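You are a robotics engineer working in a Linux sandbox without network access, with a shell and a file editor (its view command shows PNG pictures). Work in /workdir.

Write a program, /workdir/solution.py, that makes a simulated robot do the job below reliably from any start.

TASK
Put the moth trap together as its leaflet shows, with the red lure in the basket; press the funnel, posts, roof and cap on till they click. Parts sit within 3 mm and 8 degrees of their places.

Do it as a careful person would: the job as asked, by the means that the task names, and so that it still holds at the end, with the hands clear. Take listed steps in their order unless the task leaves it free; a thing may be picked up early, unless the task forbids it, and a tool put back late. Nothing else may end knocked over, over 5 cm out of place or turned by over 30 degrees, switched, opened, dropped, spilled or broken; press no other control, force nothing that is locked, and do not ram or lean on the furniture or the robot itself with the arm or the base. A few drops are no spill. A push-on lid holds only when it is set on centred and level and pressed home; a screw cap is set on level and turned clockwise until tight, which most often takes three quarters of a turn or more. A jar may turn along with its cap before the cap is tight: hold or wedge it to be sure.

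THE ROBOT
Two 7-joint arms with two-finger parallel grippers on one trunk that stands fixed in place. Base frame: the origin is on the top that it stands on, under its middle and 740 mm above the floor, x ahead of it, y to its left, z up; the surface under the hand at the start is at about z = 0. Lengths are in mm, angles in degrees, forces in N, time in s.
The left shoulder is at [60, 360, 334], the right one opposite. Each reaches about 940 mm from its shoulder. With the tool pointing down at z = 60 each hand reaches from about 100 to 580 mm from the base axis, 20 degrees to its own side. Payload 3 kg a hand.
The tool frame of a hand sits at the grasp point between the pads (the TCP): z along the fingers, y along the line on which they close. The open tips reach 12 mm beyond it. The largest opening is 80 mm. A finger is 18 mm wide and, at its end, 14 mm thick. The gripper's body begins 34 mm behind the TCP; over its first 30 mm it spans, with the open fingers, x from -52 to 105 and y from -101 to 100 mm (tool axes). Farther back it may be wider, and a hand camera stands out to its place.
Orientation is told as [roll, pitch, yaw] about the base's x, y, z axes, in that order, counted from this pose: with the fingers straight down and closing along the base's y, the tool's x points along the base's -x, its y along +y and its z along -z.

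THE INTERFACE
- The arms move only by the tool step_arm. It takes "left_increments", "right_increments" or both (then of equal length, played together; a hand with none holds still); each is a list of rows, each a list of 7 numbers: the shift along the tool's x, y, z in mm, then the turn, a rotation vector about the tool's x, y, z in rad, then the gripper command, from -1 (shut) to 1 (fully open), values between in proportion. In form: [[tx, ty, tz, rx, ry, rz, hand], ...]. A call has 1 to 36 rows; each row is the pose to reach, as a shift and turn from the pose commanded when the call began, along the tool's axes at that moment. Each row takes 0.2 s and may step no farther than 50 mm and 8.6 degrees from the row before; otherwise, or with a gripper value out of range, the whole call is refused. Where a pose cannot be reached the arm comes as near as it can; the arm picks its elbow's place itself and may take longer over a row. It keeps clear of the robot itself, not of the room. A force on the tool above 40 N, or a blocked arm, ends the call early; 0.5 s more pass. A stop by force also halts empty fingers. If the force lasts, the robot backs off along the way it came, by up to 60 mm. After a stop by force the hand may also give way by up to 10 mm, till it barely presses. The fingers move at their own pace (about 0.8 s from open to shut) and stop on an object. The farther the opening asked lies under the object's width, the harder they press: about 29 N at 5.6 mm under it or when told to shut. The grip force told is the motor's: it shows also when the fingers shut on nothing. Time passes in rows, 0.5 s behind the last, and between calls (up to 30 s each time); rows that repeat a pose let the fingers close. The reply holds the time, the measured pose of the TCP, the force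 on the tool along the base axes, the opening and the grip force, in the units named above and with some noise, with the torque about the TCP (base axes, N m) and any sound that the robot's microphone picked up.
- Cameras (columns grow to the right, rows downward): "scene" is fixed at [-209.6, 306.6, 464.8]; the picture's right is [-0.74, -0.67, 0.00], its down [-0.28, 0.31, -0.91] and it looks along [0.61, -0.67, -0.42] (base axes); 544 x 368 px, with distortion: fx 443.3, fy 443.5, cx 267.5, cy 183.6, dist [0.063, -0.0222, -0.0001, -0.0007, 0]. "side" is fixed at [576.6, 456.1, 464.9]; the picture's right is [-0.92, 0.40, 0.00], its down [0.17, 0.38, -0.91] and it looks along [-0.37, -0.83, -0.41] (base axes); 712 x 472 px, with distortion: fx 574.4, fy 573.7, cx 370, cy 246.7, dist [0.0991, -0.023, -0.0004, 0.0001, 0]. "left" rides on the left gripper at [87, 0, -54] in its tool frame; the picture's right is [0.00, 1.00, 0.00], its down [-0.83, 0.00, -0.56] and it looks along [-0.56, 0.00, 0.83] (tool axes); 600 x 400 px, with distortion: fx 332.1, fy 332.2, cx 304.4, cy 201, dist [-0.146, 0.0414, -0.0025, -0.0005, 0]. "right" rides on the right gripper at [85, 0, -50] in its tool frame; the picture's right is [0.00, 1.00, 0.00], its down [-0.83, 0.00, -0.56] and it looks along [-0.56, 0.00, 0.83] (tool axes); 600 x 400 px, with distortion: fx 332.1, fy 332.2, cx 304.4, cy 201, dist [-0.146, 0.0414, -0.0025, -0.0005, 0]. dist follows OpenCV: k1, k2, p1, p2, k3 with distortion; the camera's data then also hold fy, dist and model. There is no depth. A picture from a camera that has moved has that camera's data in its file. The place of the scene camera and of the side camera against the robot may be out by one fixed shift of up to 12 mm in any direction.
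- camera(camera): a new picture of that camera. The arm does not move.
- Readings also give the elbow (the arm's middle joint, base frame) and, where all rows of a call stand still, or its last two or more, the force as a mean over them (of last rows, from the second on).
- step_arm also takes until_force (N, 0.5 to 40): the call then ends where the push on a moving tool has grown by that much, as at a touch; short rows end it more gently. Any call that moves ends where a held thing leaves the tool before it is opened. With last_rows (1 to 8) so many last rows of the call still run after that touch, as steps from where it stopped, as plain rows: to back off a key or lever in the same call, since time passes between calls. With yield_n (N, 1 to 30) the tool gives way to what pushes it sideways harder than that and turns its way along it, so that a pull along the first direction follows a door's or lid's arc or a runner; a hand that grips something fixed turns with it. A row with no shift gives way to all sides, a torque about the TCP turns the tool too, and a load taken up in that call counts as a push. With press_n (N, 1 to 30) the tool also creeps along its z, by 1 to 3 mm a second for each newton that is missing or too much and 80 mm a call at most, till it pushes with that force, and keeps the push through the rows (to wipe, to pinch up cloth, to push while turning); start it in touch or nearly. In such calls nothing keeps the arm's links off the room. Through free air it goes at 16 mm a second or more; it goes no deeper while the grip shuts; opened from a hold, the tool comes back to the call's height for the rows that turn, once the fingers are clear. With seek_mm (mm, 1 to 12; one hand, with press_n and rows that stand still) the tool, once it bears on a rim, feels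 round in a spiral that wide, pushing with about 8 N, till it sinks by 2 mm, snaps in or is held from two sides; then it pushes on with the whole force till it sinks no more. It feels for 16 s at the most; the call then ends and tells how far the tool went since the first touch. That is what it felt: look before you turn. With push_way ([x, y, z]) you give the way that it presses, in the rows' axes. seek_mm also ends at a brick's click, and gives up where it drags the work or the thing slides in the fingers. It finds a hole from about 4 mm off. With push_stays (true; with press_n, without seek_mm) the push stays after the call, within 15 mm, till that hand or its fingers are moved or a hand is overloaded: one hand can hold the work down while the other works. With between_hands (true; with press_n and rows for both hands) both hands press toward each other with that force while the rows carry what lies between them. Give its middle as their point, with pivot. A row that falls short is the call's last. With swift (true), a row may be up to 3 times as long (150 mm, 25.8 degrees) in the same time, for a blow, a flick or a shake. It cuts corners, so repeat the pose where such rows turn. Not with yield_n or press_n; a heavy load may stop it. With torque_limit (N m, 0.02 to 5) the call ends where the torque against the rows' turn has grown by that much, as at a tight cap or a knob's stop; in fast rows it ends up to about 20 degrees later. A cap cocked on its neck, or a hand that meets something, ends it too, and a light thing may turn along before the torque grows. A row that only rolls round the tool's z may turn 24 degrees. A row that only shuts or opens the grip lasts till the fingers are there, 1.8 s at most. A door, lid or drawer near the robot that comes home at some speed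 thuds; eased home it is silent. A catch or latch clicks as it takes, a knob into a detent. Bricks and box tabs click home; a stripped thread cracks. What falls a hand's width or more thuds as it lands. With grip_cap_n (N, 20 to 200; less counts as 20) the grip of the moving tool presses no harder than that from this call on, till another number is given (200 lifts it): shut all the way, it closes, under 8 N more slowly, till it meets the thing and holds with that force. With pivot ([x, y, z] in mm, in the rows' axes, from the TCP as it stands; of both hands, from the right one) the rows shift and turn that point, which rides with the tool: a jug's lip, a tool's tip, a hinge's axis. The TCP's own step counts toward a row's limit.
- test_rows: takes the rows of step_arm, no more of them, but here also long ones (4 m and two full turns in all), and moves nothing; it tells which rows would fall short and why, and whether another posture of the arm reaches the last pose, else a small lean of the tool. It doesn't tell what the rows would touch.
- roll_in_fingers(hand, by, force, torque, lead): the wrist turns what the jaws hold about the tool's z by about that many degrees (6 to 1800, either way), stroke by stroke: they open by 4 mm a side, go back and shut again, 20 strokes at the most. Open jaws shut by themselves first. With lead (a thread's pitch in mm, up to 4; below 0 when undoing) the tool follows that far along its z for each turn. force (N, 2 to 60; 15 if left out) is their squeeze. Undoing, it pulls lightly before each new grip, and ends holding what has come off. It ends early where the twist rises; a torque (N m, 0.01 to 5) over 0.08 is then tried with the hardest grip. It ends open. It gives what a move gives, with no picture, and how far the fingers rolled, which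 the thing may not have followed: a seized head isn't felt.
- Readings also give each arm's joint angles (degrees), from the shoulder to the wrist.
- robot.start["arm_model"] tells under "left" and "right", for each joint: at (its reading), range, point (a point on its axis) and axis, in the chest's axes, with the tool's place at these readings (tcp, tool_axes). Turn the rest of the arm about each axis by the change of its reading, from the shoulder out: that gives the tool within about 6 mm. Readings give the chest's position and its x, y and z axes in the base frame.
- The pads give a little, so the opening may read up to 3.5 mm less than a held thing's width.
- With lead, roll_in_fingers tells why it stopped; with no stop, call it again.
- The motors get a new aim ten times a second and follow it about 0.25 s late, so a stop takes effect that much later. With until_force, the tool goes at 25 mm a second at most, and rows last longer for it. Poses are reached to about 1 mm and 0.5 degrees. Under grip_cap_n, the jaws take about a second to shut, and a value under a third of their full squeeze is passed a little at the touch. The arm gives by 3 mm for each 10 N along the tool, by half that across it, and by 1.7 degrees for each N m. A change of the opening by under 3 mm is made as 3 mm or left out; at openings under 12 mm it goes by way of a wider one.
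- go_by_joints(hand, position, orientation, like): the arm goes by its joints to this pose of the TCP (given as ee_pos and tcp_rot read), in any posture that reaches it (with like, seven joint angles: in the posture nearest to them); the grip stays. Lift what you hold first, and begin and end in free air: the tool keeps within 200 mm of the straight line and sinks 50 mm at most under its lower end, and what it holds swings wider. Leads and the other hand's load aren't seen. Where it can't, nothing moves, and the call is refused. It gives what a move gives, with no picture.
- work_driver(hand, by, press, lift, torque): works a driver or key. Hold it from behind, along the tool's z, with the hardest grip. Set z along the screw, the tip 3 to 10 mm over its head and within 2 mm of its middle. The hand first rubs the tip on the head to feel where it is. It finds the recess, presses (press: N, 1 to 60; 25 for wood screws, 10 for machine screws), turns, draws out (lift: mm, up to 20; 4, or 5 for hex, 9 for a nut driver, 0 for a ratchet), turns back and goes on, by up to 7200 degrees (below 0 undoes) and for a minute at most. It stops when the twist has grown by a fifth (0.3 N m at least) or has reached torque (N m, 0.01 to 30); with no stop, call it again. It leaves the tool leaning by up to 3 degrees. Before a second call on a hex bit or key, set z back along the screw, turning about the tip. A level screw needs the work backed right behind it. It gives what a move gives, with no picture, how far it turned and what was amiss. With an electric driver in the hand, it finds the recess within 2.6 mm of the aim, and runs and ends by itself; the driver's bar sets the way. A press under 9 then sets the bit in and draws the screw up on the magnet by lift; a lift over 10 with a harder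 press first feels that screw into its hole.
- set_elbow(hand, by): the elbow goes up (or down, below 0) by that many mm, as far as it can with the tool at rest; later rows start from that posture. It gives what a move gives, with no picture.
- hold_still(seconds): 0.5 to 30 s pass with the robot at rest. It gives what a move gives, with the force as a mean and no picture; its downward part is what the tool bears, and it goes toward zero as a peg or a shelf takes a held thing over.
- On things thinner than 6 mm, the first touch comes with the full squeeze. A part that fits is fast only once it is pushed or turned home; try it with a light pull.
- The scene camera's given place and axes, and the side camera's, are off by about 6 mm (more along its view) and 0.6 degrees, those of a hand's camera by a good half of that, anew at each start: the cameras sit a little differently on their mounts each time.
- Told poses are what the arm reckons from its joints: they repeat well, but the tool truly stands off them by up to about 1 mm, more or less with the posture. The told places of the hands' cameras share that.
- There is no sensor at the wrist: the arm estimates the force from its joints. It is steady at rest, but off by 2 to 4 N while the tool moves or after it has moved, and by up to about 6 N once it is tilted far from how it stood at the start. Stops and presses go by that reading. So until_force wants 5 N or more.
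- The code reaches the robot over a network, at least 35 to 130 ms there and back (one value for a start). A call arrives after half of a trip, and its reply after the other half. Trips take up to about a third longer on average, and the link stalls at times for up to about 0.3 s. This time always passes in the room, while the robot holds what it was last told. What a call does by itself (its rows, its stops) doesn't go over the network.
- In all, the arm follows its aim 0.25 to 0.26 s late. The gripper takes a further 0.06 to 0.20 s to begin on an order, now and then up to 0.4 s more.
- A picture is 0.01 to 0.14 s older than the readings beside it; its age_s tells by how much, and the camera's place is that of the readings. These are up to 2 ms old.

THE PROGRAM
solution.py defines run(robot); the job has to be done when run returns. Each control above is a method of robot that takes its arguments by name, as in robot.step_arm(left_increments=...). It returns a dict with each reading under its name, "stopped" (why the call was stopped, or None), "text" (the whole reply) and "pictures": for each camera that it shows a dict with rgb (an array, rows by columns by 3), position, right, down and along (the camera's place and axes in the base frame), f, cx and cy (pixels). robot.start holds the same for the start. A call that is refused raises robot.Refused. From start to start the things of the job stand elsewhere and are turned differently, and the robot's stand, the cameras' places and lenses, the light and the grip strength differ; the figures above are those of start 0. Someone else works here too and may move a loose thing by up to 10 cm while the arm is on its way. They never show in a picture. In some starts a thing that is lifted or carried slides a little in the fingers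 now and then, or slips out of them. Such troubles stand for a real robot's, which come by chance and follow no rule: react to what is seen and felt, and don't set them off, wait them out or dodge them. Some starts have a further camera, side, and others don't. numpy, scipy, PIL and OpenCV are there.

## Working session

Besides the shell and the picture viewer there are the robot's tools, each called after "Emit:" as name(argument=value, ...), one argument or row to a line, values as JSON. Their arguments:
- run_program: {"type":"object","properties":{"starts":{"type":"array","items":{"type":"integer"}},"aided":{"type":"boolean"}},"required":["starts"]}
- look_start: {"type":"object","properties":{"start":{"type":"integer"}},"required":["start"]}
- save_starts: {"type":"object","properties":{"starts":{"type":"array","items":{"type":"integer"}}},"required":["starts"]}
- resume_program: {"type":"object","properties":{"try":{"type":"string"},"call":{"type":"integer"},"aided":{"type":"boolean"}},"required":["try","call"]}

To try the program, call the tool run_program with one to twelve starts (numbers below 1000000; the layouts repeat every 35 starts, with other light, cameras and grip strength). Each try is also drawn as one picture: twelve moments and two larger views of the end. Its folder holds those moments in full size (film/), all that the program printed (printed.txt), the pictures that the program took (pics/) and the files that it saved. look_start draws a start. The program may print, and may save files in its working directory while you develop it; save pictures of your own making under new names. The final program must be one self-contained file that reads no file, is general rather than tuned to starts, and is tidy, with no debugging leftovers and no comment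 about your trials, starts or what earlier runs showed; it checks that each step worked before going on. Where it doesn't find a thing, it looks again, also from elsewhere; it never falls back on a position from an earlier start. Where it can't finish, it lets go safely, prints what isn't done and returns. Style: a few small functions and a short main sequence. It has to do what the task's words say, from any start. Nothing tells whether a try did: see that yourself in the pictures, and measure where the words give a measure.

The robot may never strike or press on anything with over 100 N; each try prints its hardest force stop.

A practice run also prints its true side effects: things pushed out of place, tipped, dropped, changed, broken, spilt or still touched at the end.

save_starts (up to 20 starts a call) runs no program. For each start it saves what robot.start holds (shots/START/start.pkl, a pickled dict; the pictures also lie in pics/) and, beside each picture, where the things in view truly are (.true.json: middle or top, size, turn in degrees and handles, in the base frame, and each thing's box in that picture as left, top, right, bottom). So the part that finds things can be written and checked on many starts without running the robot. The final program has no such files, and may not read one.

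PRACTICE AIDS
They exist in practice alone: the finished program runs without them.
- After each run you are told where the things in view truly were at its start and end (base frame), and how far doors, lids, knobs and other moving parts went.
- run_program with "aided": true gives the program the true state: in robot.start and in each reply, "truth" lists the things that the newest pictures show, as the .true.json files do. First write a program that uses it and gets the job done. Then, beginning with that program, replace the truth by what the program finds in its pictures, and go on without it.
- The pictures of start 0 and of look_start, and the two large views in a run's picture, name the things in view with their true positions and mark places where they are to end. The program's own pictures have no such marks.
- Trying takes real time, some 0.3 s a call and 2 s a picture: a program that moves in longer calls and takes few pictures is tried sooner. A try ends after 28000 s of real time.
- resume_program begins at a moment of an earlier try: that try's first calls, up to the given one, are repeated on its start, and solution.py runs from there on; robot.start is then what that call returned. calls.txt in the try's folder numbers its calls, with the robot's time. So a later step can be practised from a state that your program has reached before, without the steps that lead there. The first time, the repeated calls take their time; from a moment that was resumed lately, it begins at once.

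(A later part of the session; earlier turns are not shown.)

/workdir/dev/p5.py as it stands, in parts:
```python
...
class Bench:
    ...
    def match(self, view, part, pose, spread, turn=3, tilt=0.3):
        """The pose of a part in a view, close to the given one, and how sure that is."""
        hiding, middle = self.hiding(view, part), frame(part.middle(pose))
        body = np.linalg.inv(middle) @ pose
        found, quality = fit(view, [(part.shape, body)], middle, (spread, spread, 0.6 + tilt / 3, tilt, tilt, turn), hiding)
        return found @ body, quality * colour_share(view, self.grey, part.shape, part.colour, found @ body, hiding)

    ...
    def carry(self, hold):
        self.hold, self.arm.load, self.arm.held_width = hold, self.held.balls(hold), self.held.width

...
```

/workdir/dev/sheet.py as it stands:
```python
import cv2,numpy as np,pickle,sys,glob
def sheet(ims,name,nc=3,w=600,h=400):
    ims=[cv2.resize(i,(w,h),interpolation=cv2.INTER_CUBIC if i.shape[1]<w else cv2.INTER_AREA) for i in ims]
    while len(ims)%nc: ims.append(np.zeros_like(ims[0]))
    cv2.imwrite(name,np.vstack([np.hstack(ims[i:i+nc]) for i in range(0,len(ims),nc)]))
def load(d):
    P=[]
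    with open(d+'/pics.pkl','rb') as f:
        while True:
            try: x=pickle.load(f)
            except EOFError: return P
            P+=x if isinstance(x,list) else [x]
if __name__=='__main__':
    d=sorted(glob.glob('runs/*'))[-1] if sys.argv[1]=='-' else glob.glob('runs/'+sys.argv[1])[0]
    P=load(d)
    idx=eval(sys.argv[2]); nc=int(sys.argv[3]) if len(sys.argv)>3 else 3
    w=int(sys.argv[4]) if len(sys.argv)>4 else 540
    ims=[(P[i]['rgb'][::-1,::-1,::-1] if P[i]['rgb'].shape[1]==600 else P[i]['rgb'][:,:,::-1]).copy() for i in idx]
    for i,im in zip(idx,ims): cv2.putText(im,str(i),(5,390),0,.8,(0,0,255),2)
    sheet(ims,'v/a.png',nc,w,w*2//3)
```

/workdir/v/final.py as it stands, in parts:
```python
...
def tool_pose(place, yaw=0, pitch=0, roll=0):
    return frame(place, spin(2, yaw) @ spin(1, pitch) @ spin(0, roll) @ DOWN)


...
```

```bash
cd /workdir && cat dev/brief.sh; W=230 sh dev/brief.sh 020_start165 cap | head -70; ls runs | tr '\n' ' ' | head -c 3000
```

```text
# brief.sh run from-part [to-part]
sed -n "/===== $2/,/===== ${3:-XXX}/p" runs/$1/log.txt | grep -v "look_from\|pic [0-9]* t[0-9]*$\|swing<travel\|   choose" | sed 's/follow<step<//; s/ g [0-9.]* \[[-0-9 ]*\]//' | cut -c1-${W:-190}
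===== cap
   381.2 open_to [ 438.2 -229.2  242.1] [-0.8 48.3 81.4] F [-0.7  0.6 -2.7] o 52.4
   plan 48.0 [  1.6   1.6  17.2 -18.8  45.4  42.3] [ 30.   3.  -0. 172. -16.  53.  -2.] False
   refused [ 30.   3.  -0. 172. -16.  53.  -2.] [26.4]
     pic 78 t471 first post d=[ 0.4 -2.1 -0.1] tilt 180/0
   close cap 0.76 [ 2.4  0.5  0.   0.   0.  -0.1]
   389.4 close_in [ 187.1 -319.8   57.3] [-0.5 47.9 46.4] F [ 0.3  1.7 -0.1] o 52.4 right hand out of reach, approached as far as the arm can: row 4 (row 4: the arm would meet the robot's body; short by 8.0 mm and 0.0 degrees)
   391.0 rise [ 187.3 -319.9   67.3] [-0.5 47.8 46.5] F [ 3.3  2.9 -2.5] o 52.4
   plan 49.0 [   0.6    0.2   16.1  -17.3   -2.3 -164.2] [ -8.  13.  32. 164. 161. -17.  25.] False
   refused [ -8.  13.  32. 164. 161. -17.  25.] [23.7]
     pic 79 t481 first post d=[ 0.4 -2.1 -0.1] tilt 180/0
   close cap 0.59 [ 0.  -0.5  0.   0.   0.  -0.2]
   402.3 close_in [ 203.  -310.6   61.3] [  -1.1   -7.4 -153.5] F [ 1.4  0.6 -2.8] o 52.4 right hand out of reach, approached as far as the arm can: row 1 (row 1: the arm would meet the robot's body; short by 4.0 mm and 1.0 degree
   403.0 rise [ 202.8 -311.1   66.1] [  -1.1   -7.4 -153.5] F [ 0.5  1.2 -2.4] o 52.4
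   plan 55.0 [   0.4    0.4   16.1  -14.1   -5.9 -134.4] [ 21.  11.  11. 165. 161. -16.   4.] False
   refused [ 21.  11.  11. 165. 161. -16.   4.] [4.7]
     pic 80 t487 first post d=[ 0.4 -2.1 -0.1] tilt 180/0
   close cap 0.6 [-0.2  0.1  0.   0.   0.  -0.2]
   406.4 close_in [ 202.8 -310.8   65.8] [  -1.1   -7.4 -153.5] F [ 1.   0.8 -2.6] o 52.4 right hand out of reach, approached as far as the arm can: row 1 (row 1: the arm would meet the robot's body; short by 5.0 mm and 3.0 degree
   plan 57.0 [   0.6    0.2   16.1  -17.3   -2.3 -164.2] [  42.   13.  -32.  164. -161.  -17.  -26.] False
   refused [  42.   13.  -32.  164. -161.  -17.  -26.] [23.4]
     pic 81 t498 first post d=[ 0.4 -2.1 -0.1] tilt 180/0
   close cap 0.6 [-0.   0.   0.   0.   0.   0.4]
   422.6 close_in [ 191.6 -287.5   61.1] [  -0.7  -10.1 -172.7] F [-1.   0.7 -0.6] o 52.4 right hand out of reach, approached as far as the arm can: row 1 (row 1: the arm would meet the robot's body; short by 3.0 mm and 1.0 degree
   423.4 rise [ 192.  -287.4   65.2] [  -0.7  -10.1 -172.7] F [-0.9  1.3 -1.9] o 52.4
   plan 51.0 [   0.5    0.3   16.1  -15.7   -4.2 -149.3] [  61.   16.  -50.  165. -154.  -18.  -47.] False
   refused [  61.   16.  -50.  165. -154.  -18.  -47.] [23.8]
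     pic 82 t502 first post d=[ 0.4 -2.1 -0.1] tilt 180/0
   close cap 0.59 [ 0.2 -0.1  0.   0.   0.  -0.1]
   426.4 close_in [ 192.  -287.4   65.2] [  -0.7  -10.1 -172.7] F [-1.   1.3 -1.9] o 52.4 right hand out of reach, approached as far as the arm can: row 1 (row 1: the arm would meet the robot's body; short by 5.0 mm and 2.0 degree
   plan 54.0 [  1.1  -0.6  17.1   6.3  23.4 -29.6] [  -2.   20.   -8.  159. -156.  -26. -185.] False
   refused [  -2.   20.   -8.  159. -156.  -26. -185.] [4.4]
     pic 83 t509 first post d=[ 0.4 -2.1 -0.1] tilt 180/0
   close cap 0.56 [ 0.4  0.3  0.   0.   0.  -0.1]
   435.6 close_in [ 216.2 -335.2   67.3] [  0.1  19.9 -33.7] F [ 1.   0.6 -1.2] o 52.4 right hand out of reach, approached as far as the arm can: row 1 (row 1: the arm would meet the robot's body; short by 5.0 mm and 1.0 degrees)
   plan 61.0 [  1.6   1.6  17.2 -18.8  45.4  42.3] [-13.   4.  41. 171. -20.  54.   1.] False
   refused [-13.   4.  41. 171. -20.  54.   1.] [29.3]
     pic 84 t519 first post d=[ 0.4 -2.1 -0.1] tilt 180/0
   close cap 0.77 [-0.7  0.   0.   0.   0.  -0. ]
   451.9 close_in [ 189.4 -321.7   52.2] [-0.3 48.3 46.6] F [-1.   1.  -1.2] o 52.4 right hand out of reach, approached as far as the arm can: row 5 (row 5: the arm would meet the robot's body; short by 8.0 mm and 0.0 degrees)
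   453.4 rise [ 189.1 -321.6   67.1] [-0.3 48.1 46.6] F [-0.7  2.  -3.3] o 52.4
   plan 61.0 [  1.6   1.6  17.2 -18.8  45.4  42.3] [ 72.   4. -41. 171. -12.  53.  -5.] False
   refused [ 72.   4. -41. 171. -12.  53.  -5.] [28.6]
   strayed [ 72.   4. -41. 171. -12.  53.  -5.]
   refused [ 72.   4. -41. 171. -12.  53.  -5.] [28.6]
   strayed [ 72.   4. -41. 171. -12.  53.  -5.]
   refused [ 72.   4. -41. 171. -12.  53.  -5.] [28.6]
   strayed [ 72.   4. -41. 171. -12.  53.  -5.]
   refused [ 72.   4. -41. 171. -12.  53.  -5.] [28.6]
   strayed [ 72.   4. -41. 171. -12.  53.  -5.]
   refused [ 72.   4. -41. 171. -12.  53.  -5.] [28.6]
   strayed [ 72.   4. -41. 171. -12.  53.  -5.]
   refused [ 72.   4. -41. 171. -12.  53.  -5.] [28.6]
   strayed [ 72.   4. -41. 171. -12.  53.  -5.]
   468.7 open_to [259.8  80.  380.2] [ 0.1 39.8 55. ] F [-0.9  1.4 -3.5] o 52.4
     pic 85 t532 first post d=[ 0.4 -2.1 -0.1] tilt 180/0
   spot cap 1 [(0.53, 187, -324, 12, 0), (0.41, 188, -315, 12, 180), (0.38, 187, -321, 16, 90), (0.36, 185, -320, 13, 122), (0.3, 189, -311, 16, 90)]
   plan 59.0 [  0.6   1.1  17.1 -12.6  21.8  59.1] [  32.   20.   10.  159.  155.  -26. -173.] False
   refused [  32.   20.   10.  159.  155.  -26. -173.] [4.8]
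   strayed [  32.   20.   10.  159.  155.  -26. -173.]
   refused [  32.   20.   10.  159.  155.  -26. -173.] [4.8]
   strayed [  32.   20.   10.  159.  155.  -26. -173.]
   refused [  32.   20.   10.  159.  155.  -26. -173.] [4.8]
   strayed [  32.   20.   10.  159.  155.  -26. -173.]
   refused [  32.   20.   10.  159.  155.  -26. -173.] [4.8]
   strayed [  32.   20.   10.  159.  155.  -26. -173.]
   refused [  32.   20.   10.  159.  155.  -26. -173.] [4.8]
   strayed [  32.   20.   10.  159.  155.  -26. -173.]
   refused [  32.   20.   10.  159.  155.  -26. -173.] [4.8]
   strayed [  32.   20.   10.  159.  155.  -26. -173.]
003_start0 004_start3 005_start4 006_start4 007_start14 007_start2 007_start29 007_start32 007_start40 007_start58 007_start61 007_start68 007_start77 007_start86 007_start9 007_start97 008_start16 009_start16 010_start16 011_start16 012_start100 012_start101 012_start102 012_start103 012_start104 012_start105 012_start106 012_start107 012_start108 012_start109 012_start110 012_start111 013_start112 013_start113 013_start114 013_start115 013_start116 013_start117 013_start118 013_start119 013_start120 013_start121 013_start122 013_start123 014_start114 015_start124 015_start125 015_start126 015_start127 015_start128 015_start129 015_start130 015_start131 016_start132 016_start133 016_start134 016_start135 016_start136 016_start137 016_start138 016_start139 017_start140 017_start141 017_start142 017_start143 017_start144 017_start145 017_start146 017_start147 018_start148 018_start149 018_start150 018_start151 018_start152 018_start153 018_start154 018_start155 018_start156 018_start157 018_start158 018_start159 019_start160 019_start161 019_start162 019_start163 019_start164 019_start165 019_start166 019_start167 020_start165 020_start166 020_start168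 020_start169 020_start170 020_start171 020_start172 020_start173 020_start174 020_start175 
```

```bash
cd /workdir && grep -h "meet the robot's body" runs/0*/log.txt | sed 's/follow<step<//' | cut -c1-260 | head -70; grep -l "meet the robot's body" runs/0*/log.txt; cat dev/lib.py dev/off.py dev/t12.py
```

```text
   283.6 follow<swing<travel [ 235.6 -260.    77.9] [  1.1  10.2 -45.9] F [-0.3 -2.1 -2.1] o 32.5 g 0.1 [   1   10    8  160 -153  -17 -151] right hand out of reach, approached as far as the arm can: row 20 (row 20: the arm would meet the robot's body; short b
   284.7 close_in [ 235.6 -259.9   76.5] [  1.1  10.2 -45.9] F [-0.2 -2.2 -1.4] o 32.5 g 0.2 [   1   10    8  160 -153  -17 -151] right hand out of reach, approached as far as the arm can: row 1 (row 1: the arm would meet the robot's body; short by 3.0 mm and 
   289.1 follow<swing<travel [ 235.7 -260.    80.2] [  1.1  10.2 -45.9] F [-0.3 -2.4 -3. ] o 32.5 g 0.0 [   2    9    8  160 -154  -18 -150] right hand out of reach, approached as far as the arm can: row 3 (row 3: the arm would meet the robot's body; short by 
   290.3 follow<swing<travel [ 235.8 -260.    80.2] [  1.1  10.2 -45.9] F [-0.4 -2.3 -3. ] o 32.5 g 0.1 [   2    9    8  160 -154  -18 -150] right hand out of reach, approached as far as the arm can: row 2 (row 2: the arm would meet the robot's body; short by 
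   291.4 follow<swing<travel [ 235.7 -260.    80.2] [  1.1  10.2 -45.9] F [-0.4 -2.3 -3. ] o 32.5 g 0.0 [   2    9    8  160 -154  -18 -150] right hand out of reach, approached as far as the arm can: row 2 (row 2: the arm would meet the robot's body; short by 
   292.6 follow<swing<travel [ 235.7 -260.    80.2] [  1.1  10.2 -45.9] F [-0.4 -2.3 -3. ] o 32.5 g 0.0 [   2    9    8  160 -154  -18 -150] right hand out of reach, approached as far as the arm can: row 2 (row 2: the arm would meet the robot's body; short by 
   293.8 follow<swing<travel [ 235.7 -260.    80.2] [  1.1  10.2 -45.9] F [-0.4 -2.4 -3. ] o 32.5 g 0.1 [   2    9    8  160 -154  -18 -150] right hand out of reach, approached as far as the arm can: row 2 (row 2: the arm would meet the robot's body; short by 
   294.9 follow<swing<travel [ 235.7 -260.    80.2] [  1.1  10.2 -45.9] F [-0.4 -2.3 -3. ] o 32.5 g 0.0 [   2    9    8  160 -154  -18 -150] right hand out of reach, approached as far as the arm can: row 2 (row 2: the arm would meet the robot's body; short by 
   296.1 follow<swing<travel [ 235.8 -260.    80.2] [  1.1  10.2 -45.9] F [-0.4 -2.3 -3. ] o 32.5 g 0.1 [   2    9    8  160 -154  -18 -150] right hand out of reach, approached as far as the arm can: row 2 (row 2: the arm would meet the robot's body; short by 
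   297.2 follow<swing<travel [ 235.7 -260.    80.2] [  1.1  10.2 -45.9] F [-0.4 -2.3 -3. ] o 32.5 g 0.0 [   2    9    8  160 -154  -18 -150] right hand out of reach, approached as far as the arm can: row 2 (row 2: the arm would meet the robot's body; short by 
   298.4 follow<swing<travel [ 235.7 -260.    80.2] [  1.1  10.2 -45.9] F [-0.5 -2.3 -3. ] o 32.5 g 0.0 [   2    9    8  160 -154  -18 -150] right hand out of reach, approached as far as the arm can: row 2 (row 2: the arm would meet the robot's body; short by 
   387.8 follow<swing<travel [ 187.9 -318.5   68.2] [-0.5 47.6 46.1] F [-0.4  3.7 -1.1] o 52.4 g 0.1 [ 23   3   7 171 -15  54  -1] right hand out of reach, approached as far as the arm can: row 14 (row 14: the arm would meet the robot's body; short by 5.0 mm a
   389.4 close_in [ 187.1 -319.8   57.3] [-0.5 47.9 46.4] F [ 0.3  1.7 -0.1] o 52.4 g 0.1 [ 23   6   7 171 -17  51   0] right hand out of reach, approached as far as the arm can: row 4 (row 4: the arm would meet the robot's body; short by 8.0 mm and 0.0 degree
   401.3 follow<swing<travel [ 203.  -310.8   61.3] [  -1.1   -7.4 -153.1] F [ 2.1  0.6 -2.6] o 52.4 g 0.0 [-16  13  48 166 146 -15  38] right hand out of reach, approached as far as the arm can: row 17 (row 17: the arm would meet the robot's body; short by 12
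   402.3 close_in [ 203.  -310.6   61.3] [  -1.1   -7.4 -153.5] F [ 1.4  0.6 -2.8] o 52.4 g 0.0 [-16  13  48 166 146 -15  38] right hand out of reach, approached as far as the arm can: row 1 (row 1: the arm would meet the robot's body; short by 4.0 mm and 1.0 
   405.4 follow<swing<travel [ 202.8 -310.8   65.8] [  -1.1   -7.4 -153.5] F [ 1.   0.8 -2.6] o 52.4 g 0.0 [-20  13  50 166 148 -16  35] right hand out of reach, approached as far as the arm can: row 2 (row 2: the arm would meet the robot's body; short by 3.0 
   406.4 close_in [ 202.8 -310.8   65.8] [  -1.1   -7.4 -153.5] F [ 1.   0.8 -2.6] o 52.4 g 0.1 [-20  13  50 166 148 -16  35] right hand out of reach, approached as far as the arm can: row 1 (row 1: the arm would meet the robot's body; short by 5.0 mm and 3.0 
   421.6 follow<swing<travel [ 192.  -286.5   61.3] [  -0.7  -10.1 -173.1] F [ 0.5  0.1 -0.8] o 52.4 g 0.2 [  44   14  -32  164 -148  -17  -26] right hand out of reach, approached as far as the arm can: row 14 (row 14: the arm would meet the robot's body; shor
   422.6 close_in [ 191.6 -287.5   61.1] [  -0.7  -10.1 -172.7] F [-1.   0.7 -0.6] o 52.4 g 0.0 [  44   14  -32  164 -148  -17  -27] right hand out of reach, approached as far as the arm can: row 1 (row 1: the arm would meet the robot's body; short by 3.0 mm a
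   425.4 follow<swing<travel [ 192.  -287.4   65.2] [  -0.7  -10.1 -172.7] F [-0.8  1.2 -1.9] o 52.4 g 0.1 [  46   13  -33  164 -150  -17  -24] right hand out of reach, approached as far as the arm can: row 1 (row 1: the arm would meet the robot's body; short 
   426.4 close_in [ 192.  -287.4   65.2] [  -0.7  -10.1 -172.7] F [-1.   1.3 -1.9] o 52.4 g 0.1 [  46   13  -33  164 -150  -17  -24] right hand out of reach, approached as far as the arm can: row 1 (row 1: the arm would meet the robot's body; short by 5.0 mm a
   434.6 follow<swing<travel [ 216.1 -335.2   67.3] [  0.1  19.9 -33.6] F [ 0.9  0.8 -1.4] o 52.4 g 0.1 [  -4   18   -8  157 -156  -25 -182] right hand out of reach, approached as far as the arm can: row 6 (row 6: the arm would meet the robot's body; short by 
   435.6 close_in [ 216.2 -335.2   67.3] [  0.1  19.9 -33.7] F [ 1.   0.6 -1.2] o 52.4 g 0.0 [  -4   18   -8  157 -156  -25 -182] right hand out of reach, approached as far as the arm can: row 1 (row 1: the arm would meet the robot's body; short by 5.0 mm and 
   451.9 close_in [ 189.4 -321.7   52.2] [-0.3 48.3 46.6] F [-1.   1.  -1.2] o 52.4 g 0.1 [ 98  17 -58 170   8  49 -19] right hand out of reach, approached as far as the arm can: row 5 (row 5: the arm would meet the robot's body; short by 8.0 mm and 0.0 degree
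   458.0 follow<swing<travel [ 181.6 -308.7   63.8] [ 0.3 51.6 49.5] F [ 0.4  3.9 -1.9] o 52.4 g 0.0 [ 96  13 -54 169   2  55 -13] right hand out of reach, approached as far as the arm can: row 6 (row 6: the arm would meet the robot's body; short by 4.0 mm and
   459.1 follow<swing<travel [ 181.6 -308.7   63.8] [ 0.3 51.6 49.5] F [ 0.4  3.9 -1.9] o 52.4 g 0.0 [ 96  13 -54 169   2  55 -13] right hand out of reach, approached as far as the arm can: row 2 (row 2: the arm would meet the robot's body; short by 3.0 mm and
   460.1 follow<swing<travel [ 181.6 -308.7   63.8] [ 0.3 51.6 49.5] F [ 0.4  3.9 -1.9] o 52.4 g 0.1 [ 96  13 -54 169   2  55 -13] right hand out of reach, approached as far as the arm can: row 2 (row 2: the arm would meet the robot's body; short by 3.0 mm and
   461.1 follow<swing<travel [ 181.6 -308.7   63.8] [ 0.3 51.6 49.5] F [ 0.5  3.9 -1.8] o 52.4 g 0.1 [ 96  13 -54 169   2  55 -13] right hand out of reach, approached as far as the arm can: row 2 (row 2: the arm would meet the robot's body; short by 3.0 mm and
   462.2 follow<swing<travel [ 181.6 -308.7   63.8] [ 0.3 51.6 49.5] F [ 0.4  4.  -1.8] o 52.4 g 0.1 [ 96  13 -54 169   2  55 -13] right hand out of reach, approached as far as the arm can: row 2 (row 2: the arm would meet the robot's body; short by 3.0 mm and
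   463.2 follow<swing<travel [ 181.6 -308.7   63.8] [ 0.3 51.6 49.5] F [ 0.4  3.9 -1.8] o 52.4 g 0.3 [ 96  13 -54 169   2  55 -13] right hand out of reach, approached as far as the arm can: row 2 (row 2: the arm would meet the robot's body; short by 3.0 mm and
   486.7 follow<swing<travel [ 218.3 -271.8   52.9] [-2.4 12.9 61.4] F [ 1.6 -0.3 -2.7] o 52.4 g 0.1 [  18   20   33  160  134  -22 -146] right hand out of reach, approached as far as the arm can: row 25 (row 25: the arm would meet the robot's body; short by 4
   487.5 follow<swing<travel [ 218.3 -271.6   52.9] [-2.4 12.9 61.4] F [ 1.6 -0.4 -2.8] o 52.4 g 0.0 [  18   20   33  160  135  -22 -146] right hand out of reach, approached as far as the arm can: row 1 (row 1: the arm would meet the robot's body; short by 5.0
   488.4 follow<swing<travel [ 217.8 -272.7   52.7] [-2.4 12.9 61.4] F [ 2.2 -1.3 -2.4] o 52.4 g 0.0 [  18   20   33  160  134  -22 -146] right hand out of reach, approached as far as the arm can: row 1 (row 1: the arm would meet the robot's body; short by 6.0
   489.2 follow<swing<travel [ 217.8 -272.7   52.7] [-2.4 12.9 61.4] F [ 2.2 -1.2 -2.3] o 52.4 g 0.2 [  18   20   33  160  134  -22 -146] right hand out of reach, approached as far as the arm can: row 1 (row 1: the arm would meet the robot's body; short by 5.0
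   490.1 follow<swing<travel [ 217.8 -272.7   52.7] [-2.4 12.9 61.4] F [ 2.2 -1.2 -2.4] o 52.4 g 0.1 [  18   20   33  160  134  -22 -146] right hand out of reach, approached as far as the arm can: row 1 (row 1: the arm would meet the robot's body; short by 6.0
   490.9 follow<swing<travel [ 217.8 -272.7   52.7] [-2.4 12.9 61.4] F [ 2.2 -1.3 -2.3] o 52.4 g 0.1 [  18   20   33  160  134  -22 -146] right hand out of reach, approached as far as the arm can: row 1 (row 1: the arm would meet the robot's body; short by 6.0
   503.0 follow<swing<travel [ 190.4 -310.3   65.9] [ 3.6 45.3 62.3] F [ 1.6  1.  -3.4] o 52.4 g 0.2 [-75  -4 113 173 -14  50 -11] right hand out of reach, approached as far as the arm can: row 19 (row 19: the arm would meet the robot's body; short by 6.0 mm a
   505.8 close_in [ 190.3 -310.2   65.9] [ 3.6 45.3 62.3] F [ 1.6  1.1 -3.4] o 52.4 g 0.1 [-74  -4 113 173 -14  50 -11] right hand out of reach, approached as far as the arm can: row 1 (row 1: the arm would meet the robot's body; short by 4.0 mm and 0.0 degree
   513.9 follow<swing<travel [ 198.9 -297.7   62.4] [   1.2   -8.7 -136.2] F [ 0.3 -0.4 -2.2] o 52.4 g 0.1 [-104  -16  120  166 -144  -16  -62] right hand out of reach, approached as far as the arm can: row 9 (row 9: the arm would meet the robot's body; short 
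   516.7 close_in [ 198.9 -297.6   62.4] [   1.2   -8.7 -136.2] F [ 0.1 -0.4 -2.2] o 52.4 g 0.0 [-104  -16  120  166 -144  -16  -62] right hand out of reach, approached as far as the arm can: row 1 (row 1: the arm would meet the robot's body; short by 4.0 mm a
   519.9 follow<swing<travel [ 198.7 -297.8   63.6] [   1.2   -8.7 -136.2] F [ 0.3  0.4 -3.4] o 52.4 g 0.0 [-103  -16  120  166 -145  -16  -62] right hand out of reach, approached as far as the arm can: row 2 (row 2: the arm would meet the robot's body; short 
   520.9 follow<swing<travel [ 198.7 -297.8   63.6] [   1.2   -8.7 -136.2] F [ 0.2  0.4 -3.4] o 52.4 g 0.2 [-103  -16  120  166 -145  -16  -62] right hand out of reach, approached as far as the arm can: row 2 (row 2: the arm would meet the robot's body; short 
   522.0 follow<swing<travel [ 198.7 -297.8   63.6] [   1.2   -8.7 -136.2] F [ 0.3  0.4 -3.4] o 52.4 g 0.0 [-103  -16  120  166 -145  -16  -62] right hand out of reach, approached as far as the arm can: row 2 (row 2: the arm would meet the robot's body; short 
   523.0 follow<swing<travel [ 198.7 -297.8   63.6] [   1.2   -8.7 -136.2] F [ 0.3  0.4 -3.4] o 52.4 g 0.1 [-103  -16  120  166 -145  -16  -62] right hand out of reach, approached as far as the arm can: row 2 (row 2: the arm would meet the robot's body; short 
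   524.0 follow<swing<travel [ 198.7 -297.8   63.6] [   1.2   -8.7 -136.2] F [ 0.2  0.4 -3.3] o 52.4 g 0.1 [-103  -16  120  166 -145  -16  -62] right hand out of reach, approached as far as the arm can: row 2 (row 2: the arm would meet the robot's body; short 
   525.1 follow<swing<travel [ 198.7 -297.8   63.6] [   1.2   -8.7 -136.2] F [ 0.3  0.4 -3.3] o 52.4 g 0.0 [-103  -16  120  166 -145  -16  -62] right hand out of reach, approached as far as the arm can: row 2 (row 2: the arm would meet the robot's body; short 
   533.8 follow<swing<travel [ 196.4 -290.6   84.2] [  -6.9   -9.5 -179.1] F [ 1.6  2.4 -4. ] o 52.4 g 0.0 [ -16    7   23  165 -164  -18   -9] right hand out of reach, approached as far as the arm can: row 6 (row 6: the arm would meet the robot's body; short 
   536.8 close_in [ 196.4 -290.6   84.2] [  -6.9   -9.5 -179.1] F [ 1.7  2.3 -4. ] o 52.4 g 0.0 [ -16    7   23  165 -164  -18   -9] right hand out of reach, approached as far as the arm can: row 1 (row 1: the arm would meet the robot's body; short by 5.0 mm a
   553.3 follow<swing<travel [ 254.2 -395.2   46.1] [ -2.    9.2 -17.8] F [ 2.7 -1.4 -1. ] o 52.4 g 0.0 [ -48   25   51  159  127  -23 -108] right hand out of reach, approached as far as the arm can: row 14 (row 14: the arm would meet the robot's body; short b
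   554.2 follow<swing<travel [ 254.4 -395.2   46.1] [ -2.    9.2 -17.8] F [ 2.6 -1.3 -1.1] o 52.4 g 0.0 [ -48   25   51  159  127  -23 -109] right hand out of reach, approached as far as the arm can: row 1 (row 1: the arm would meet the robot's body; short by 
   555.0 follow<swing<travel [ 254.4 -395.3   46.1] [ -2.    9.2 -17.8] F [ 2.5 -1.3 -1.1] o 52.4 g 0.0 [ -48   25   51  159  127  -23 -109] right hand out of reach, approached as far as the arm can: row 1 (row 1: the arm would meet the robot's body; short by 
   555.8 follow<swing<travel [ 254.4 -395.3   46.1] [ -2.    9.2 -17.8] F [ 2.6 -1.3 -1.1] o 52.4 g 0.1 [ -48   25   51  159  127  -23 -109] right hand out of reach, approached as far as the arm can: row 1 (row 1: the arm would meet the robot's body; short by 
   556.7 follow<swing<travel [ 254.4 -395.3   46.1] [ -2.    9.2 -17.8] F [ 2.6 -1.3 -1.2] o 52.4 g 0.1 [ -48   25   51  159  127  -23 -109] right hand out of reach, approached as far as the arm can: row 1 (row 1: the arm would meet the robot's body; short by 
   557.5 follow<swing<travel [ 254.4 -395.3   46.1] [ -2.    9.2 -17.8] F [ 2.6 -1.3 -1.2] o 52.4 g 0.1 [ -48   25   51  159  127  -23 -109] right hand out of reach, approached as far as the arm can: row 1 (row 1: the arm would meet the robot's body; short by 
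   566.4 follow<swing<travel [ 205.5 -337.9   67.6] [  -1.4   -9.9 -179.6] F [ 1.  -1.4 -4.3] o 52.4 g 0.0 [-28  13  39 163 163 -17  28] right hand out of reach, approached as far as the arm can: row 23 (row 23: the arm would meet the robot's body; short by 3.
   569.5 close_in [ 205.7 -337.9   67.5] [  -1.4  -10.  -179.5] F [ 0.9 -1.5 -4.3] o 52.4 g 0.0 [-28  13  39 163 163 -17  28] right hand out of reach, approached as far as the arm can: row 1 (row 1: the arm would meet the robot's body; short by 3.0 mm and 1.0 
   584.0 follow<swing<travel [ 187.4 -305.8   62.3] [-0.3 44.2 58.9] F [ 1.3  1.3 -3.9] o 52.4 g 0.1 [-43 -32 106 172  32  53 -40] right hand out of reach, approached as far as the arm can: row 20 (row 20: the arm would meet the robot's body; short by 4.0 mm a
   587.1 close_in [ 187.  -306.8   61.2] [-0.4 44.2 58.9] F [ 0.5  1.1 -2.7] o 52.4 g 0.1 [-44 -32 106 172  32  52 -40] right hand out of reach, approached as far as the arm can: row 2 (row 2: the arm would meet the robot's body; short by 7.0 mm and 1.0 degree
   610.7 follow<swing<travel [ 189.4 -308.    62.7] [   0.3  -21.4 -123.1] F [ 1.1  0.3 -1.5] o 52.4 g 0.0 [  86   31  -60  160 -144  -27  -66] right hand out of reach, approached as far as the arm can: row 30 (row 30: the arm would meet the robot's body; shor
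   613.9 close_in [ 188.9 -308.8   61.6] [   0.3  -21.5 -123.2] F [ 0.5  0.5 -1.1] o 52.4 g 0.0 [  86   31  -59  161 -144  -27  -66] right hand out of reach, approached as far as the arm can: row 2 (row 2: the arm would meet the robot's body; short by 7.0 mm a
   630.3 follow<swing<travel [ 195.  -344.2   71.5] [ -0.3  46.4 -32. ] F [ 2.6  1.1 -1.1] o 52.4 g 0.0 [ 79  10 -83 172  33  58  -6] right hand out of reach, approached as far as the arm can: row 27 (row 27: the arm would meet the robot's body; short by 5.0 m
   632.9 follow<swing<travel [ 199.2 -338.2   67.6] [ -0.5  45.3 -37.9] F [ 2.6 -0.4 -1.9] o 52.4 g 0.1 [ 83  22 -80 171  50  65 -14] right hand out of reach, approached as far as the arm can: row 4 (row 4: the arm would meet the robot's body; short by 4.0 mm 
   634.0 follow<swing<travel [ 198.4 -338.1   67.6] [ -0.5  45.3 -37.8] F [ 3.1 -0.3 -1.6] o 52.4 g 0.1 [ 83  22 -81 171  50  65 -14] right hand out of reach, approached as far as the arm can: row 2 (row 2: the arm would meet the robot's body; short by 5.0 mm 
   635.0 follow<swing<travel [ 198.4 -338.1   67.6] [ -0.5  45.3 -37.9] F [ 3.1 -0.4 -1.5] o 52.4 g 0.0 [ 83  22 -81 171  50  65 -14] right hand out of reach, approached as far as the arm can: row 2 (row 2: the arm would meet the robot's body; short by 5.0 mm 
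   636.0 follow<swing<travel [ 198.4 -338.1   67.6] [ -0.5  45.3 -37.9] F [ 3.1 -0.4 -1.5] o 52.4 g 0.1 [ 83  22 -81 171  50  65 -14] right hand out of reach, approached as far as the arm can: row 2 (row 2: the arm would meet the robot's body; short by 5.0 mm 
   637.1 follow<swing<travel [ 198.4 -338.1   67.6] [ -0.5  45.3 -37.9] F [ 3.1 -0.4 -1.5] o 52.4 g 0.2 [ 83  22 -81 171  50  65 -14] right hand out of reach, approached as far as the arm can: row 2 (row 2: the arm would meet the robot's body; short by 5.0 mm 
   643.2 follow<swing<travel [ 192.4 -323.1   66.7] [ 0.1 36.1  0. ] F [-0.4  0.7 -2.1] o 52.4 g 0.1 [118  32 -87 174  52  62 -28] right hand out of reach, approached as far as the arm can: row 14 (row 14: the arm would meet the robot's body; short by 4.0 mm a
   646.4 follow<swing<travel [ 194.6 -323.7   68.4] [-0.6 35.2  3.4] F [ 1.2  1.8 -3.2] o 52.4 g 0.0 [121  41 -85 173  57  67 -33] right hand out of reach, approached as far as the arm can: row 7 (row 7: the arm would meet the robot's body; short by 6.0 mm and
   647.6 follow<swing<travel [ 194.6 -323.7   68.4] [-0.6 35.2  3.4] F [ 1.1  1.8 -3.1] o 52.4 g 0.0 [121  41 -85 173  57  67 -33] right hand out of reach, approached as far as the arm can: row 3 (row 3: the arm would meet the robot's body; short by 3.0 mm and
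   648.9 follow<swing<travel [ 194.6 -323.7   68.4] [-0.6 35.2  3.4] F [ 1.1  1.7 -3.2] o 52.4 g 0.1 [121  41 -85 173  57  67 -33] right hand out of reach, approached as far as the arm can: row 3 (row 3: the arm would meet the robot's body; short by 4.0 mm and
runs/013_start123/log.txt
runs/020_start165/log.txt
runs/020_start169/log.txt
runs/020_start171/log.txt
runs/020_start173/log.txt
# offline access to the final-style parts
import sys,glob,time; sys.path.insert(0,'/workdir/dev')
from sheet import sheet,load
import os
LOG=print
for _f in ('p1','p2','p3','p4','p5'):
    if os.path.exists('/workdir/dev/%s.py'%_f): exec(compile(open('/workdir/dev/%s.py'%_f).read(),_f,'exec'))
np.set_printoptions(suppress=True,precision=2,linewidth=170)
inv=np.linalg.inv
SH={'trap bucket':BUCKET,'trap funnel':FUNNEL,'trap roof':ROOF,'lure basket':BASKET,'red lure':LURE,'roof post':POST,'basket cap':CAP}
def tpose(t): return frame([*t['centre'][:2],np.mean(t['foot_top_z'])-SH[t['name']].height/2-.4*(t['name']!='roof post')],spin(2,t['yaw']))
def six(T): return np.r_[T[:3,3],np.degrees(Rotation.from_matrix(T[:3,:3]).as_rotvec())]
def getmount(P):
    for p in P:
        if 'tool' not in p: p['tool']=tool_pose(p['ee'],*p['rpy'][::-1])
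        p.setdefault('opening',80)
    M=np.array([inv(p['tool'])@camera_pose(p) for p in P]); return frame(np.median(M[:,:3,3],0),Rotation.from_matrix(M[:,:3,:3]).mean().as_matrix())
def mkview(p,M,C=np.eye(4)):
    tool=camera_pose(p)@inv(M); return View(p,tool@C@M,tool,p['opening'])
def fingercal(p,M,sp=(3,3,3,.15,.15,.15)):
    v=mkview(p,M); T,q=fit(v,[(Fingers(p['opening']),np.eye(4))],v.tool,sp,None); return inv(T)@v.tool,q
def overlay(v,bodies,size=400,pad=.6):
    U=[]
    for s,T in bodies:
        P=carry(T,s.edges(carry(inv(T),v.eye[:3,3]))[0]); U.append(v.project(P[v.shows(P,[(Fingers(v.opening),v.tool)]+bodies if isinstance(s,Shape) else [])]))
    u=np.concatenate(U)
    if len(u)<2: u=np.array([[0,0],[600,400.]])
    c=(u.min(0)+u.max(0))/2; k=size/2/max(20,(u.max(0)-u.min(0)).max()*pad); h=size/2
    im=cv2.warpAffine(v.picture['rgb'][:,:,::-1],np.array([[-k,0,h+k*c[0]],[0,-k,h+k*c[1]]]),(size,size),flags=cv2.INTER_CUBIC); im=np.clip(255*(im/max(1,im.max()))**.6,0,255).astype(np.uint8)
    for a in (h-k*(u-c)).round().astype(int): cv2.circle(im,tuple(map(int,a)),1,(255,0,0),-1)
    return im
# rebuild a Bench from a logged picture
from lib import *
import lib,pickle
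lib.TRACE=lambda *a:None
class R: start=pickle.load(open('/workdir/shots/0/start.pkl','rb'))
def bench_at(p):
    b=Bench(R); b.mount,b.told_mount,b.grey,b.trap,b.hold=p['mount'],p['told'],p['grey'],p['trap'],p['hold']
    for q,(n,pose,placed,seat) in zip(b.parts,p['state']): q.pose,q.placed=pose,placed
    b.held=next((q for q in b.parts if q.name==p['held']),None); b.arm.room.wall,b.arm.room.leaflet=p['room']; b.arm.room=Room(*p['room'],np.zeros(COARSE.shape[:2])); b.arm.q=p['q']; b.arm.opening=p['opening']
    return b
def view_of(p):
    tool=camera_pose(p)@inv(p['told']); return View(p,tool@p['mount'],tool,p['opening'])
def part_of(b,n): return next(q for q in b.parts if q.name.startswith(n))
# offline planning study: python3 dev/t12.py mode layouts
from lib import *
import lib,re,pickle
lib.TRACE=lambda *a:None; lib.LOG=lambda *a:None
class R: start=pickle.load(open('shots/0/start.pkl','rb'))
def layouts():
    for blk in open('truth_all.txt').read().split('== ')[1:]:
        P={}
        for l in blk.split('\n')[1:]:
            m=re.match(r'\s+(.*?) \[(.*?)\] \[.*?\] ([-\d.]+)',l)
            if m: P.setdefault(m.group(1),[]).append((np.array(eval(m.group(2)),float),float(m.group(3))))
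        yield int(blk.split()[0]),P
TN={'bucket':'trap bucket','funnel':'trap funnel','roof':'trap roof','basket':'lure basket','red lure':'red lure','first post':'roof post','second post':'roof post','cap':'basket cap'}
def bench_of(P):
    b=Bench(R); posts=sorted(P['roof post'],key=lambda p:-p[0][0]); px,py=posts[1][0][:2]
    for q in b.parts:
        c,y=posts[q.name=='second post'] if q.shape is POST else P[TN[q.name]][0]
        q.pose=frame((c[0],c[1],4*(q.shape is POST)),spin(2,y))
    x,y,_=np.moveaxis(COARSE,2,0); H=np.zeros(x.shape)
    H[(np.abs(x-(px+66))<55)&(np.abs(y-(py+435))<28)]=50; H[np.hypot(x-px-41,y-py-435)<28]=120; H[np.hypot(x-px-66,y-py-620)<62]=210; H[(np.abs(x-px-26)<42)&(np.abs(y-py)<18)]=20
    b.arm.room=Room(py-285,px+233,H); b.arm.q=np.array([30.,0,0,140,0,45,0]); return b
if __name__=='__main__':
  for n,P in layouts():
    if len(sys.argv)>2 and n not in eval(sys.argv[2]): continue
    t0=time.time(); b=bench_of(P); bk=b.parts[0]; old=bk.pose[:3,3].copy(); out=[]
    site=b.site(bk)
    if np.linalg.norm(site[:3,3]-old)>12:
        c,g,q,_=b.plan_grip(bk,bk.pose,[(site,0)]); out.append('buc %.0f%s'%(c,'NONE' if q is None else 'F'*int(abs(q[4])>90))); bk.pose=site
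    bk.placed=True; b.set_trap(bk.pose)
    for part in b.parts[1:]:
        b.arm.opening=part.opening
        c,g,q,_=b.plan_grip(part,part.pose,[])
        out.append('%s %s'%(part.name[:3],'NONE' if q is None else '%3.0f p%-2.0f%s'%(c,180-tilt_of(g),'F' if abs(q[4])>90 else ' ')))
        part.placed=True; b.set_trap(b.trap)
    print('%2d'%n,old[:2].astype(int),'->',bk.pose[:2,3].astype(int),'|'.join(out),'%.0fs'%(time.time()-t0),flush=True)
```

```bash
cd /workdir && W=200 sh dev/brief.sh 015_start130 cap | head -20; W=200 sh dev/brief.sh 016_start134 "red lure" cap | head -24; grep -h "plan\|refused" runs/020_start169/log.txt | tail -40
```

```text
===== red lure
   263.7 open_to [ 393.4 -365.7  238. ] [ 0.1  0.2 28.7] F [-2.1  1.8 -4.1] o 32.8
   plan 38.0 [  1.3   2.2  30.8 -31.3  54.2  54.2] [ 57.  10.   5. 163.  -1.  67.   1.] False
   close red lure 0.78 [-1.6 -0.6  0.   0.   0.   0.1]
   270.5 close_in [ 115.8 -243.1   48.7] [-0.3 60.1 62.5] F [-3.9  1.  -1.8] o 32.8
   close red lure 0.78 [-0.3 -0.5  0.   0.   0.  -0.2]
   272.7 close_in [ 115.7 -243.5   30.7] [-0.3 60.1 62.5] F [-4.4 -0.4 -1.4] o 32.8
   273.9 open_to [ 115.7 -243.6   30.7] [ 0.5 59.8 63.2] F [-4.5  0.3 -1.1] o 10.4
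   gripped 0.0 [ 0.  0.  0.  0.  0. -0.] 0.73 [ 0.5 -0.4 -0.1  0.   0.1  1.4]
   276.3 take [ 115.7 -243.6   80.5] [ 0.6 59.8 63.2] F [-1.   0.  -2.2] o 10.4
     pic 56 t337 HELD red lure d=[0.6 0.7 0.3] tilt 0/0
   held 0.0 [-0.  0.  0.  0.  0.  0.] 0.0 [-0.  0.  0.  0.  0.  0.]
   trap 0.42 [-0.   0.4  0.6 -0.1  0.1 -0.9]
   280.4 insert [ 395.6 -363.4  227.9] [ 0.  59.9 42.3] F [-2.8 -0.5 -0.2] o 10.4
   281.4 insert [ 395.7 -363.9  218.4] [ 0.  59.8 41.8] F [-2.3 -0.5  0. ] o 10.4
     pic 57 t340 HELD red lure d=[ 0.9  0.1 -0.1] tilt 0/0
   held 0.0 [ 0. -0.  0.  0.  0. -0.] 0.65 [ 0.4 -0.4  3.  -0.1  0.5 -0.2]
   trap 0.41 [-0.2 -0.2  0.4 -0.   0.2  0.5]
   282.7 insert [ 395.3 -364.7  208.4] [ 2.  59.9 44.3] F [-3.4  2.   0.8] o 10.4
     pic 58 t342 HELD red lure d=[-1.8  0.2  1.2] tilt 1/0
   held 0.51 [-0.1 -0.   0.3 -0.   0.   0. ] 0.68 [-0.1 -0.5  5.   0.   0.1  0.3]
   trap 0.4 [-0.1 -0.2  0.6 -0.1  0.1 -0.2]
   off [ 4.  -0.6 -2.4  0.1  0.  -0.4]
   285.4 insert [ 395.  -364.1  191.4] [ 1.2 59.7 43.6] F [-3.  -1.3  0.8] o 10.4
   plan 17.0 [ 43.   24.1  77.6   6.3  10.9 -59.8] [ -1. -11.  -0. 166.  17.  33.  37.] ('stop', array([ 414., -377.,    0.]), 0)
   plan 5.0 [ 46.    0.   43.3  -0.   -0.  -90. ] [ 75.  14.  -0. 143.   0.  23.  77.] False
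   plan 15.0 [ 0.3  0.5 51.6 -6.3 10.9 59.8] [ 23.  -7.   0. 167. -15.  30. -26.] False
   plan 15.0 [ 1.1  0.6 52.6 -6.3 23.4 29.6] [ 27.  -8.   0. 166.  -3.  45.  -3.] False
   plan 5.0 [  0.    0.   17.3   0.    0.  -30. ] [ 42.  17.  -0. 144.   0.  19. -31.] False
   plan 8.0 [  0.    0.   17.3   0.    0.  -30. ] [ 41.  16.  -0. 146.   0.  18. -35.] False
   plan 18.0 [ 1.8  0.  50.7  0.  36.  -0. ] [ 33.  -4.  -0. 166.  25.  52.  13.] False
   plan 34.0 [  1.1   1.9  31.7 -25.1  43.4  56.3] [ 64.  -1.  -0. 172.   1.  57.   0.] False
   plan 36.0 [ 2.5  0.7 30.8 -7.9 59.6 13.6] [ 39.   8.   0. 167.  21.  65.   2.] False
   refused [ 39.   8.   0. 167.  21.  65.   2.] [25.8]
   refused [ 39.   8.   0. 167.  21.  65.   2.] [25.8]
   refused [ 39.   8.   0. 167.  21.  65.   2.] [25.8]
   refused [ 39.   8.   0. 167.  21.  65.   2.] [25.8]
   refused [ 39.   8.   0. 167.  21.  65.   2.] [25.8]
   refused [ 39.   8.   0. 167.  21.  65.   2.] [25.8]
   plan 37.0 [  0.6   2.2  31.7 -31.3  40.8  70.3] [ 30.  -1.  41. 171.  -5.  57.  -2.] False
   plan 41.0 [  0.    2.2  31.7 -37.5  37.5  84.2] [106.  -1. -29. 172. -14.  57.  -2.] False
   refused [106.  -1. -29. 172. -14.  57.  -2.] [26.1]
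   plan 42.0 [  1.9   1.1  31.7 -12.6  46.9  28.2] [ 78.  -2. -29. 173.  14.  56.   4.] False
   refused [ 78.  -2. -29. 173.  14.  56.   4.] [26.7]
   plan 42.0 [  1.1   1.9  31.7 -25.1  43.4  56.3] [114.  -1. -52. 171.   0.  57.   1.] False
   plan 48.0 [  0.6   2.2  31.7 -31.3  40.8  70.3] [-148.    1. -141.  171.   -6.   57.   -2.] False
   plan 48.0 [  1.9   1.1  31.7 -12.6  46.9  28.2] [ -3.  -3.  54. 173.  17.  57.   1.] False
   refused [ -3.  -3.  54. 173.  17.  57.   1.] [26.2]
   plan 39.0 [  0.    2.6  30.8 -46.7  46.7  80.9] [ 84.   9.  -3. 165. -11.  66.  -2.] False
   refused [ 84.   9.  -3. 165. -11.  66.  -2.] [33.2]
   plan 8.0 [  0.    0.   14.5   0.    0.  -60. ] [ 21.   9.  -0. 161.   0.  11.  83.] False
```

```bash
cd /workdir && cat > dev/t27.py <<'EOF'
from lib import *
import re
num=r'\[([^\]]*)\]'
pat=re.compile(r'^\s+[\d.]+ (\S+) '+num+' '+num+' F '+num+r' o ([\d.]+) g [\d.]+ '+num+'(.*)')
f=lambda s:np.array(s.split(),float)
def data():
    B,P,N=[],[],[]
    for fn in sorted(glob.glob('/workdir/runs/0[12]*/log.txt')):
        for l in open(fn):
            m=pat.match(l)
            if m:
                try: p,r,q=f(m.group(2)),f(m.group(3)),f(m.group(6))
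                except: continue
                if len(q)!=7: continue
                T=tool_pose(p,r[2],r[1],r[0]); (B if 'robot\'s body' in l else P).append((T,q,float(m.group(5)),fn[14:27]))
            m=re.match(r'\s+refused '+num+' '+num,l)
            if m: N.append((f(m.group(1)),fn[14:27]))
    return B,P,N
if __name__=='__main__':
    B,P,N=data(); print(len(B),len(P),len(N))
    last=None
    for T,q,o,fn in B:
        if last is not None and np.abs(last-T).max()<2 and np.abs(last[:3,:3]-T[:3,:3]).max()<.03: continue
        last=T
        # distance of hand points to the axis
        pts=carry(T,[(0,-80,-56),(0,80,-56),(0,-80,-92),(0,80,-92),(87,0,-58),(0,0,-130),(0,0,-207),(0,0,0)])
        d=np.hypot(pts[:,0]-60,pts[:,1]+360)
        k=d[:7].argmin()
        print(fn[-8:],q.astype(int),'o%2d'%o,d.round().astype(int),'z%.0f'%pts[k,2],'az%.0f'%np.degrees(np.arctan2(pts[k,1]+360,pts[k,0]-60)))
EOF
python3 dev/t27.py
```

```text
174 11182 148
tart123/ [   1   10    8  160 -153  -17 -151] o32 [129 281 132 282 196 207 211 202] z131 az16
tart123/ [   2    9    8  160 -154  -18 -150] o32 [129 281 132 282 196 207 211 202] z134 az16
tart165/ [ 23   3   7 171 -15  54  -1] o52 [215 160 235 187 120 223 278 134] z172 az15
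tart165/ [ 23   6   7 171 -17  51   0] o52 [214 159 235 185 120 222 277 133] z161 az14
tart165/ [-16  13  48 166 146 -15  38] o52 [168 187 172 191 245 168 178 151] z118 az47
tart165/ [-20  13  50 166 148 -16  35] o52 [168 186 172 191 244 168 178 151] z123 az47
tart165/ [  44   14  -32  164 -148  -17  -26] o52 [203 151 207 158 242 172 184 151] z115 az-2
tart165/ [  46   13  -33  164 -150  -17  -24] o52 [202 152 206 158 242 172 184 151] z119 az-2
tart165/ [  -4   18   -8  157 -156  -25 -182] o52 [138 231 150 238 120 193 215 158] z151 az30
tart165/ [ 98  17 -58 170   8  49 -19] o52 [217 159 237 186 122 224 279 135] z156 az13
tart165/ [ 96  13 -54 169   2  55 -13] o52 [213 163 236 191 125 228 287 132] z168 az21
tart165/ [  18   20   33  160  134  -22 -146] o52 [241 166 246 173 125 204 218 181] z129 az12
tart165/ [-75  -4 113 173 -14  50 -11] o52 [225 149 244 174 128 221 273 140] z168 az14
tart165/ [-104  -16  120  166 -144  -16  -62] o52 [155 200 160 204 243 170 181 152] z116 az55
tart165/ [ -16    7   23  165 -164  -18   -9] o52 [204 146 205 153 240 167 177 153] z130 az-7
tart165/ [ -48   25   51  159  127  -23 -108] o52 [212 231 217 237 122 219 231 197] z117 az-5
tart165/ [-28  13  39 163 163 -17  28] o52 [185 166 190 172 242 169 182 147] z121 az-21
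tart165/ [-43 -32 106 172  32  53 -40] o52 [221 151 239 176 121 218 269 138] z165 az17
tart165/ [  86   31  -60  160 -144  -27  -66] o52 [135 209 148 218 231 180 206 139] z114 az57
tart165/ [ 79  10 -83 172  33  58  -6] o52 [147 221 173 239 123 218 270 136] z175 az12
tart165/ [ 83  22 -80 171  50  65 -14] o52 [139 228 164 244 128 216 265 141] z170 az16
tart165/ [118  32 -87 174  52  62 -28] o52 [171 203 191 220 103 212 257 137] z165 az21
tart165/ [121  41 -85 173  57  67 -33] o52 [177 200 197 218 103 214 258 139] z166 az20
tart165/ [ 116  -21 -102  167  123  -16  -86] o52 [177 246 180 246 128 201 204 198] z129 az21
tart165/ [126  31 -74 170  30  57 -36] o52 [216 157 236 184 121 222 277 134] z170 az14
tart165/ [-85  -8  84 174  42  58  -6] o52 [127 234 152 247 132 210 257 146] z109 az-19
tart165/ [-96 -23  95 171  53  70 -17] o52 [129 232 154 246 130 211 260 145] z109 az-26
tart165/ [-61 -45 101 172  63  70 -37] o52 [171 196 191 214  98 208 253 133] z155 az21
tart165/ [-69 -45  99 172  62  76 -31] o52 [152 204 175 222 103 206 254 128] z167 az23
tart169/ [ 32  10  28 169  -6  50   6] o32 [186 191 211 215 114 226 283 129] z152 az65
tart169/ [ 29   2  27 170   7  59   0] o32 [170 202 198 225 117 225 284 127] z185 az66
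tart169/ [ 29  11  36 169 -18  52   8] o32 [199 176 222 202 115 225 282 129] z152 az63
tart169/ [ 62  -1  15 172 -12  57  -3] o32 [209 159 230 185 116 220 276 129] z185 az61
tart169/ [ 48  -2   2 172  14  56   2] o32 [158 212 184 232 117 220 275 132] z184 az66
tart169/ [ 96  10 -28 169   9  50  -6] o32 [187 190 211 214 114 225 283 129] z152 az64
tart169/ [ 31  -2  22 172  13  57   1] o32 [162 207 188 228 115 220 276 129] z187 az67
tart169/ [ 53  10  25 164 -16  68   3] o32 [214 166 239 197 135 236 301 129] z186 az67
tart171/ [ 24   4  13 167 -40  67  -6] o36 [269 131 281 155 180 233 282 178] z125 az34
tart173/ [ 54   6   1 165  -8  68   0] o44 [205 173 230 204 130 234 300 125] z196 az46
tart173/ [  2   8  28 166   6  63   9] o44 [167 213 196 238 133 234 297 130] z184 az46
tart173/ [-26   8  55 167   2  65  13] o44 [167 213 197 237 133 234 297 129] z192 az46
tart173/ [ 51   6  -2 166  -2  65   3] o44 [187 183 214 211 122 229 294 119] z187 az49
tart173/ [ 17   6  30 166  -6  66   6] o44 [187 182 214 211 122 229 294 119] z192 az49
tart173/ [-51 -10 110 167   1  66  -8] o44 [208 170 232 200 127 232 296 128] z199 az44
tart173/ [  8   6  14 165   9  68   3] o44 [169 212 199 237 134 236 301 129] z198 az34
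tart173/ [-78 -12 109 166  21  70  -8] o44 [169 210 198 235 129 233 296 129] z199 az38
tart173/ [-74 -12 110 166  18  69  -8] o44 [173 201 202 227 125 231 295 124] z198 az39
tart173/ [-43   9  88 166 -13  74   6] o44 [198 177 225 207 128 233 299 123] z220 az43
tart173/ [ 74   6 -16 165  -8  68  -4] o44 [214 169 239 200 136 237 302 130] z199 az45
tart173/ [ 82   0 -55 168  12  66   0] o44 [165 213 194 236 127 230 292 131] z203 az40
tart173/ [ 80  -1 -56 169  13  65   1] o44 [161 216 190 238 127 229 289 132] z203 az39
```

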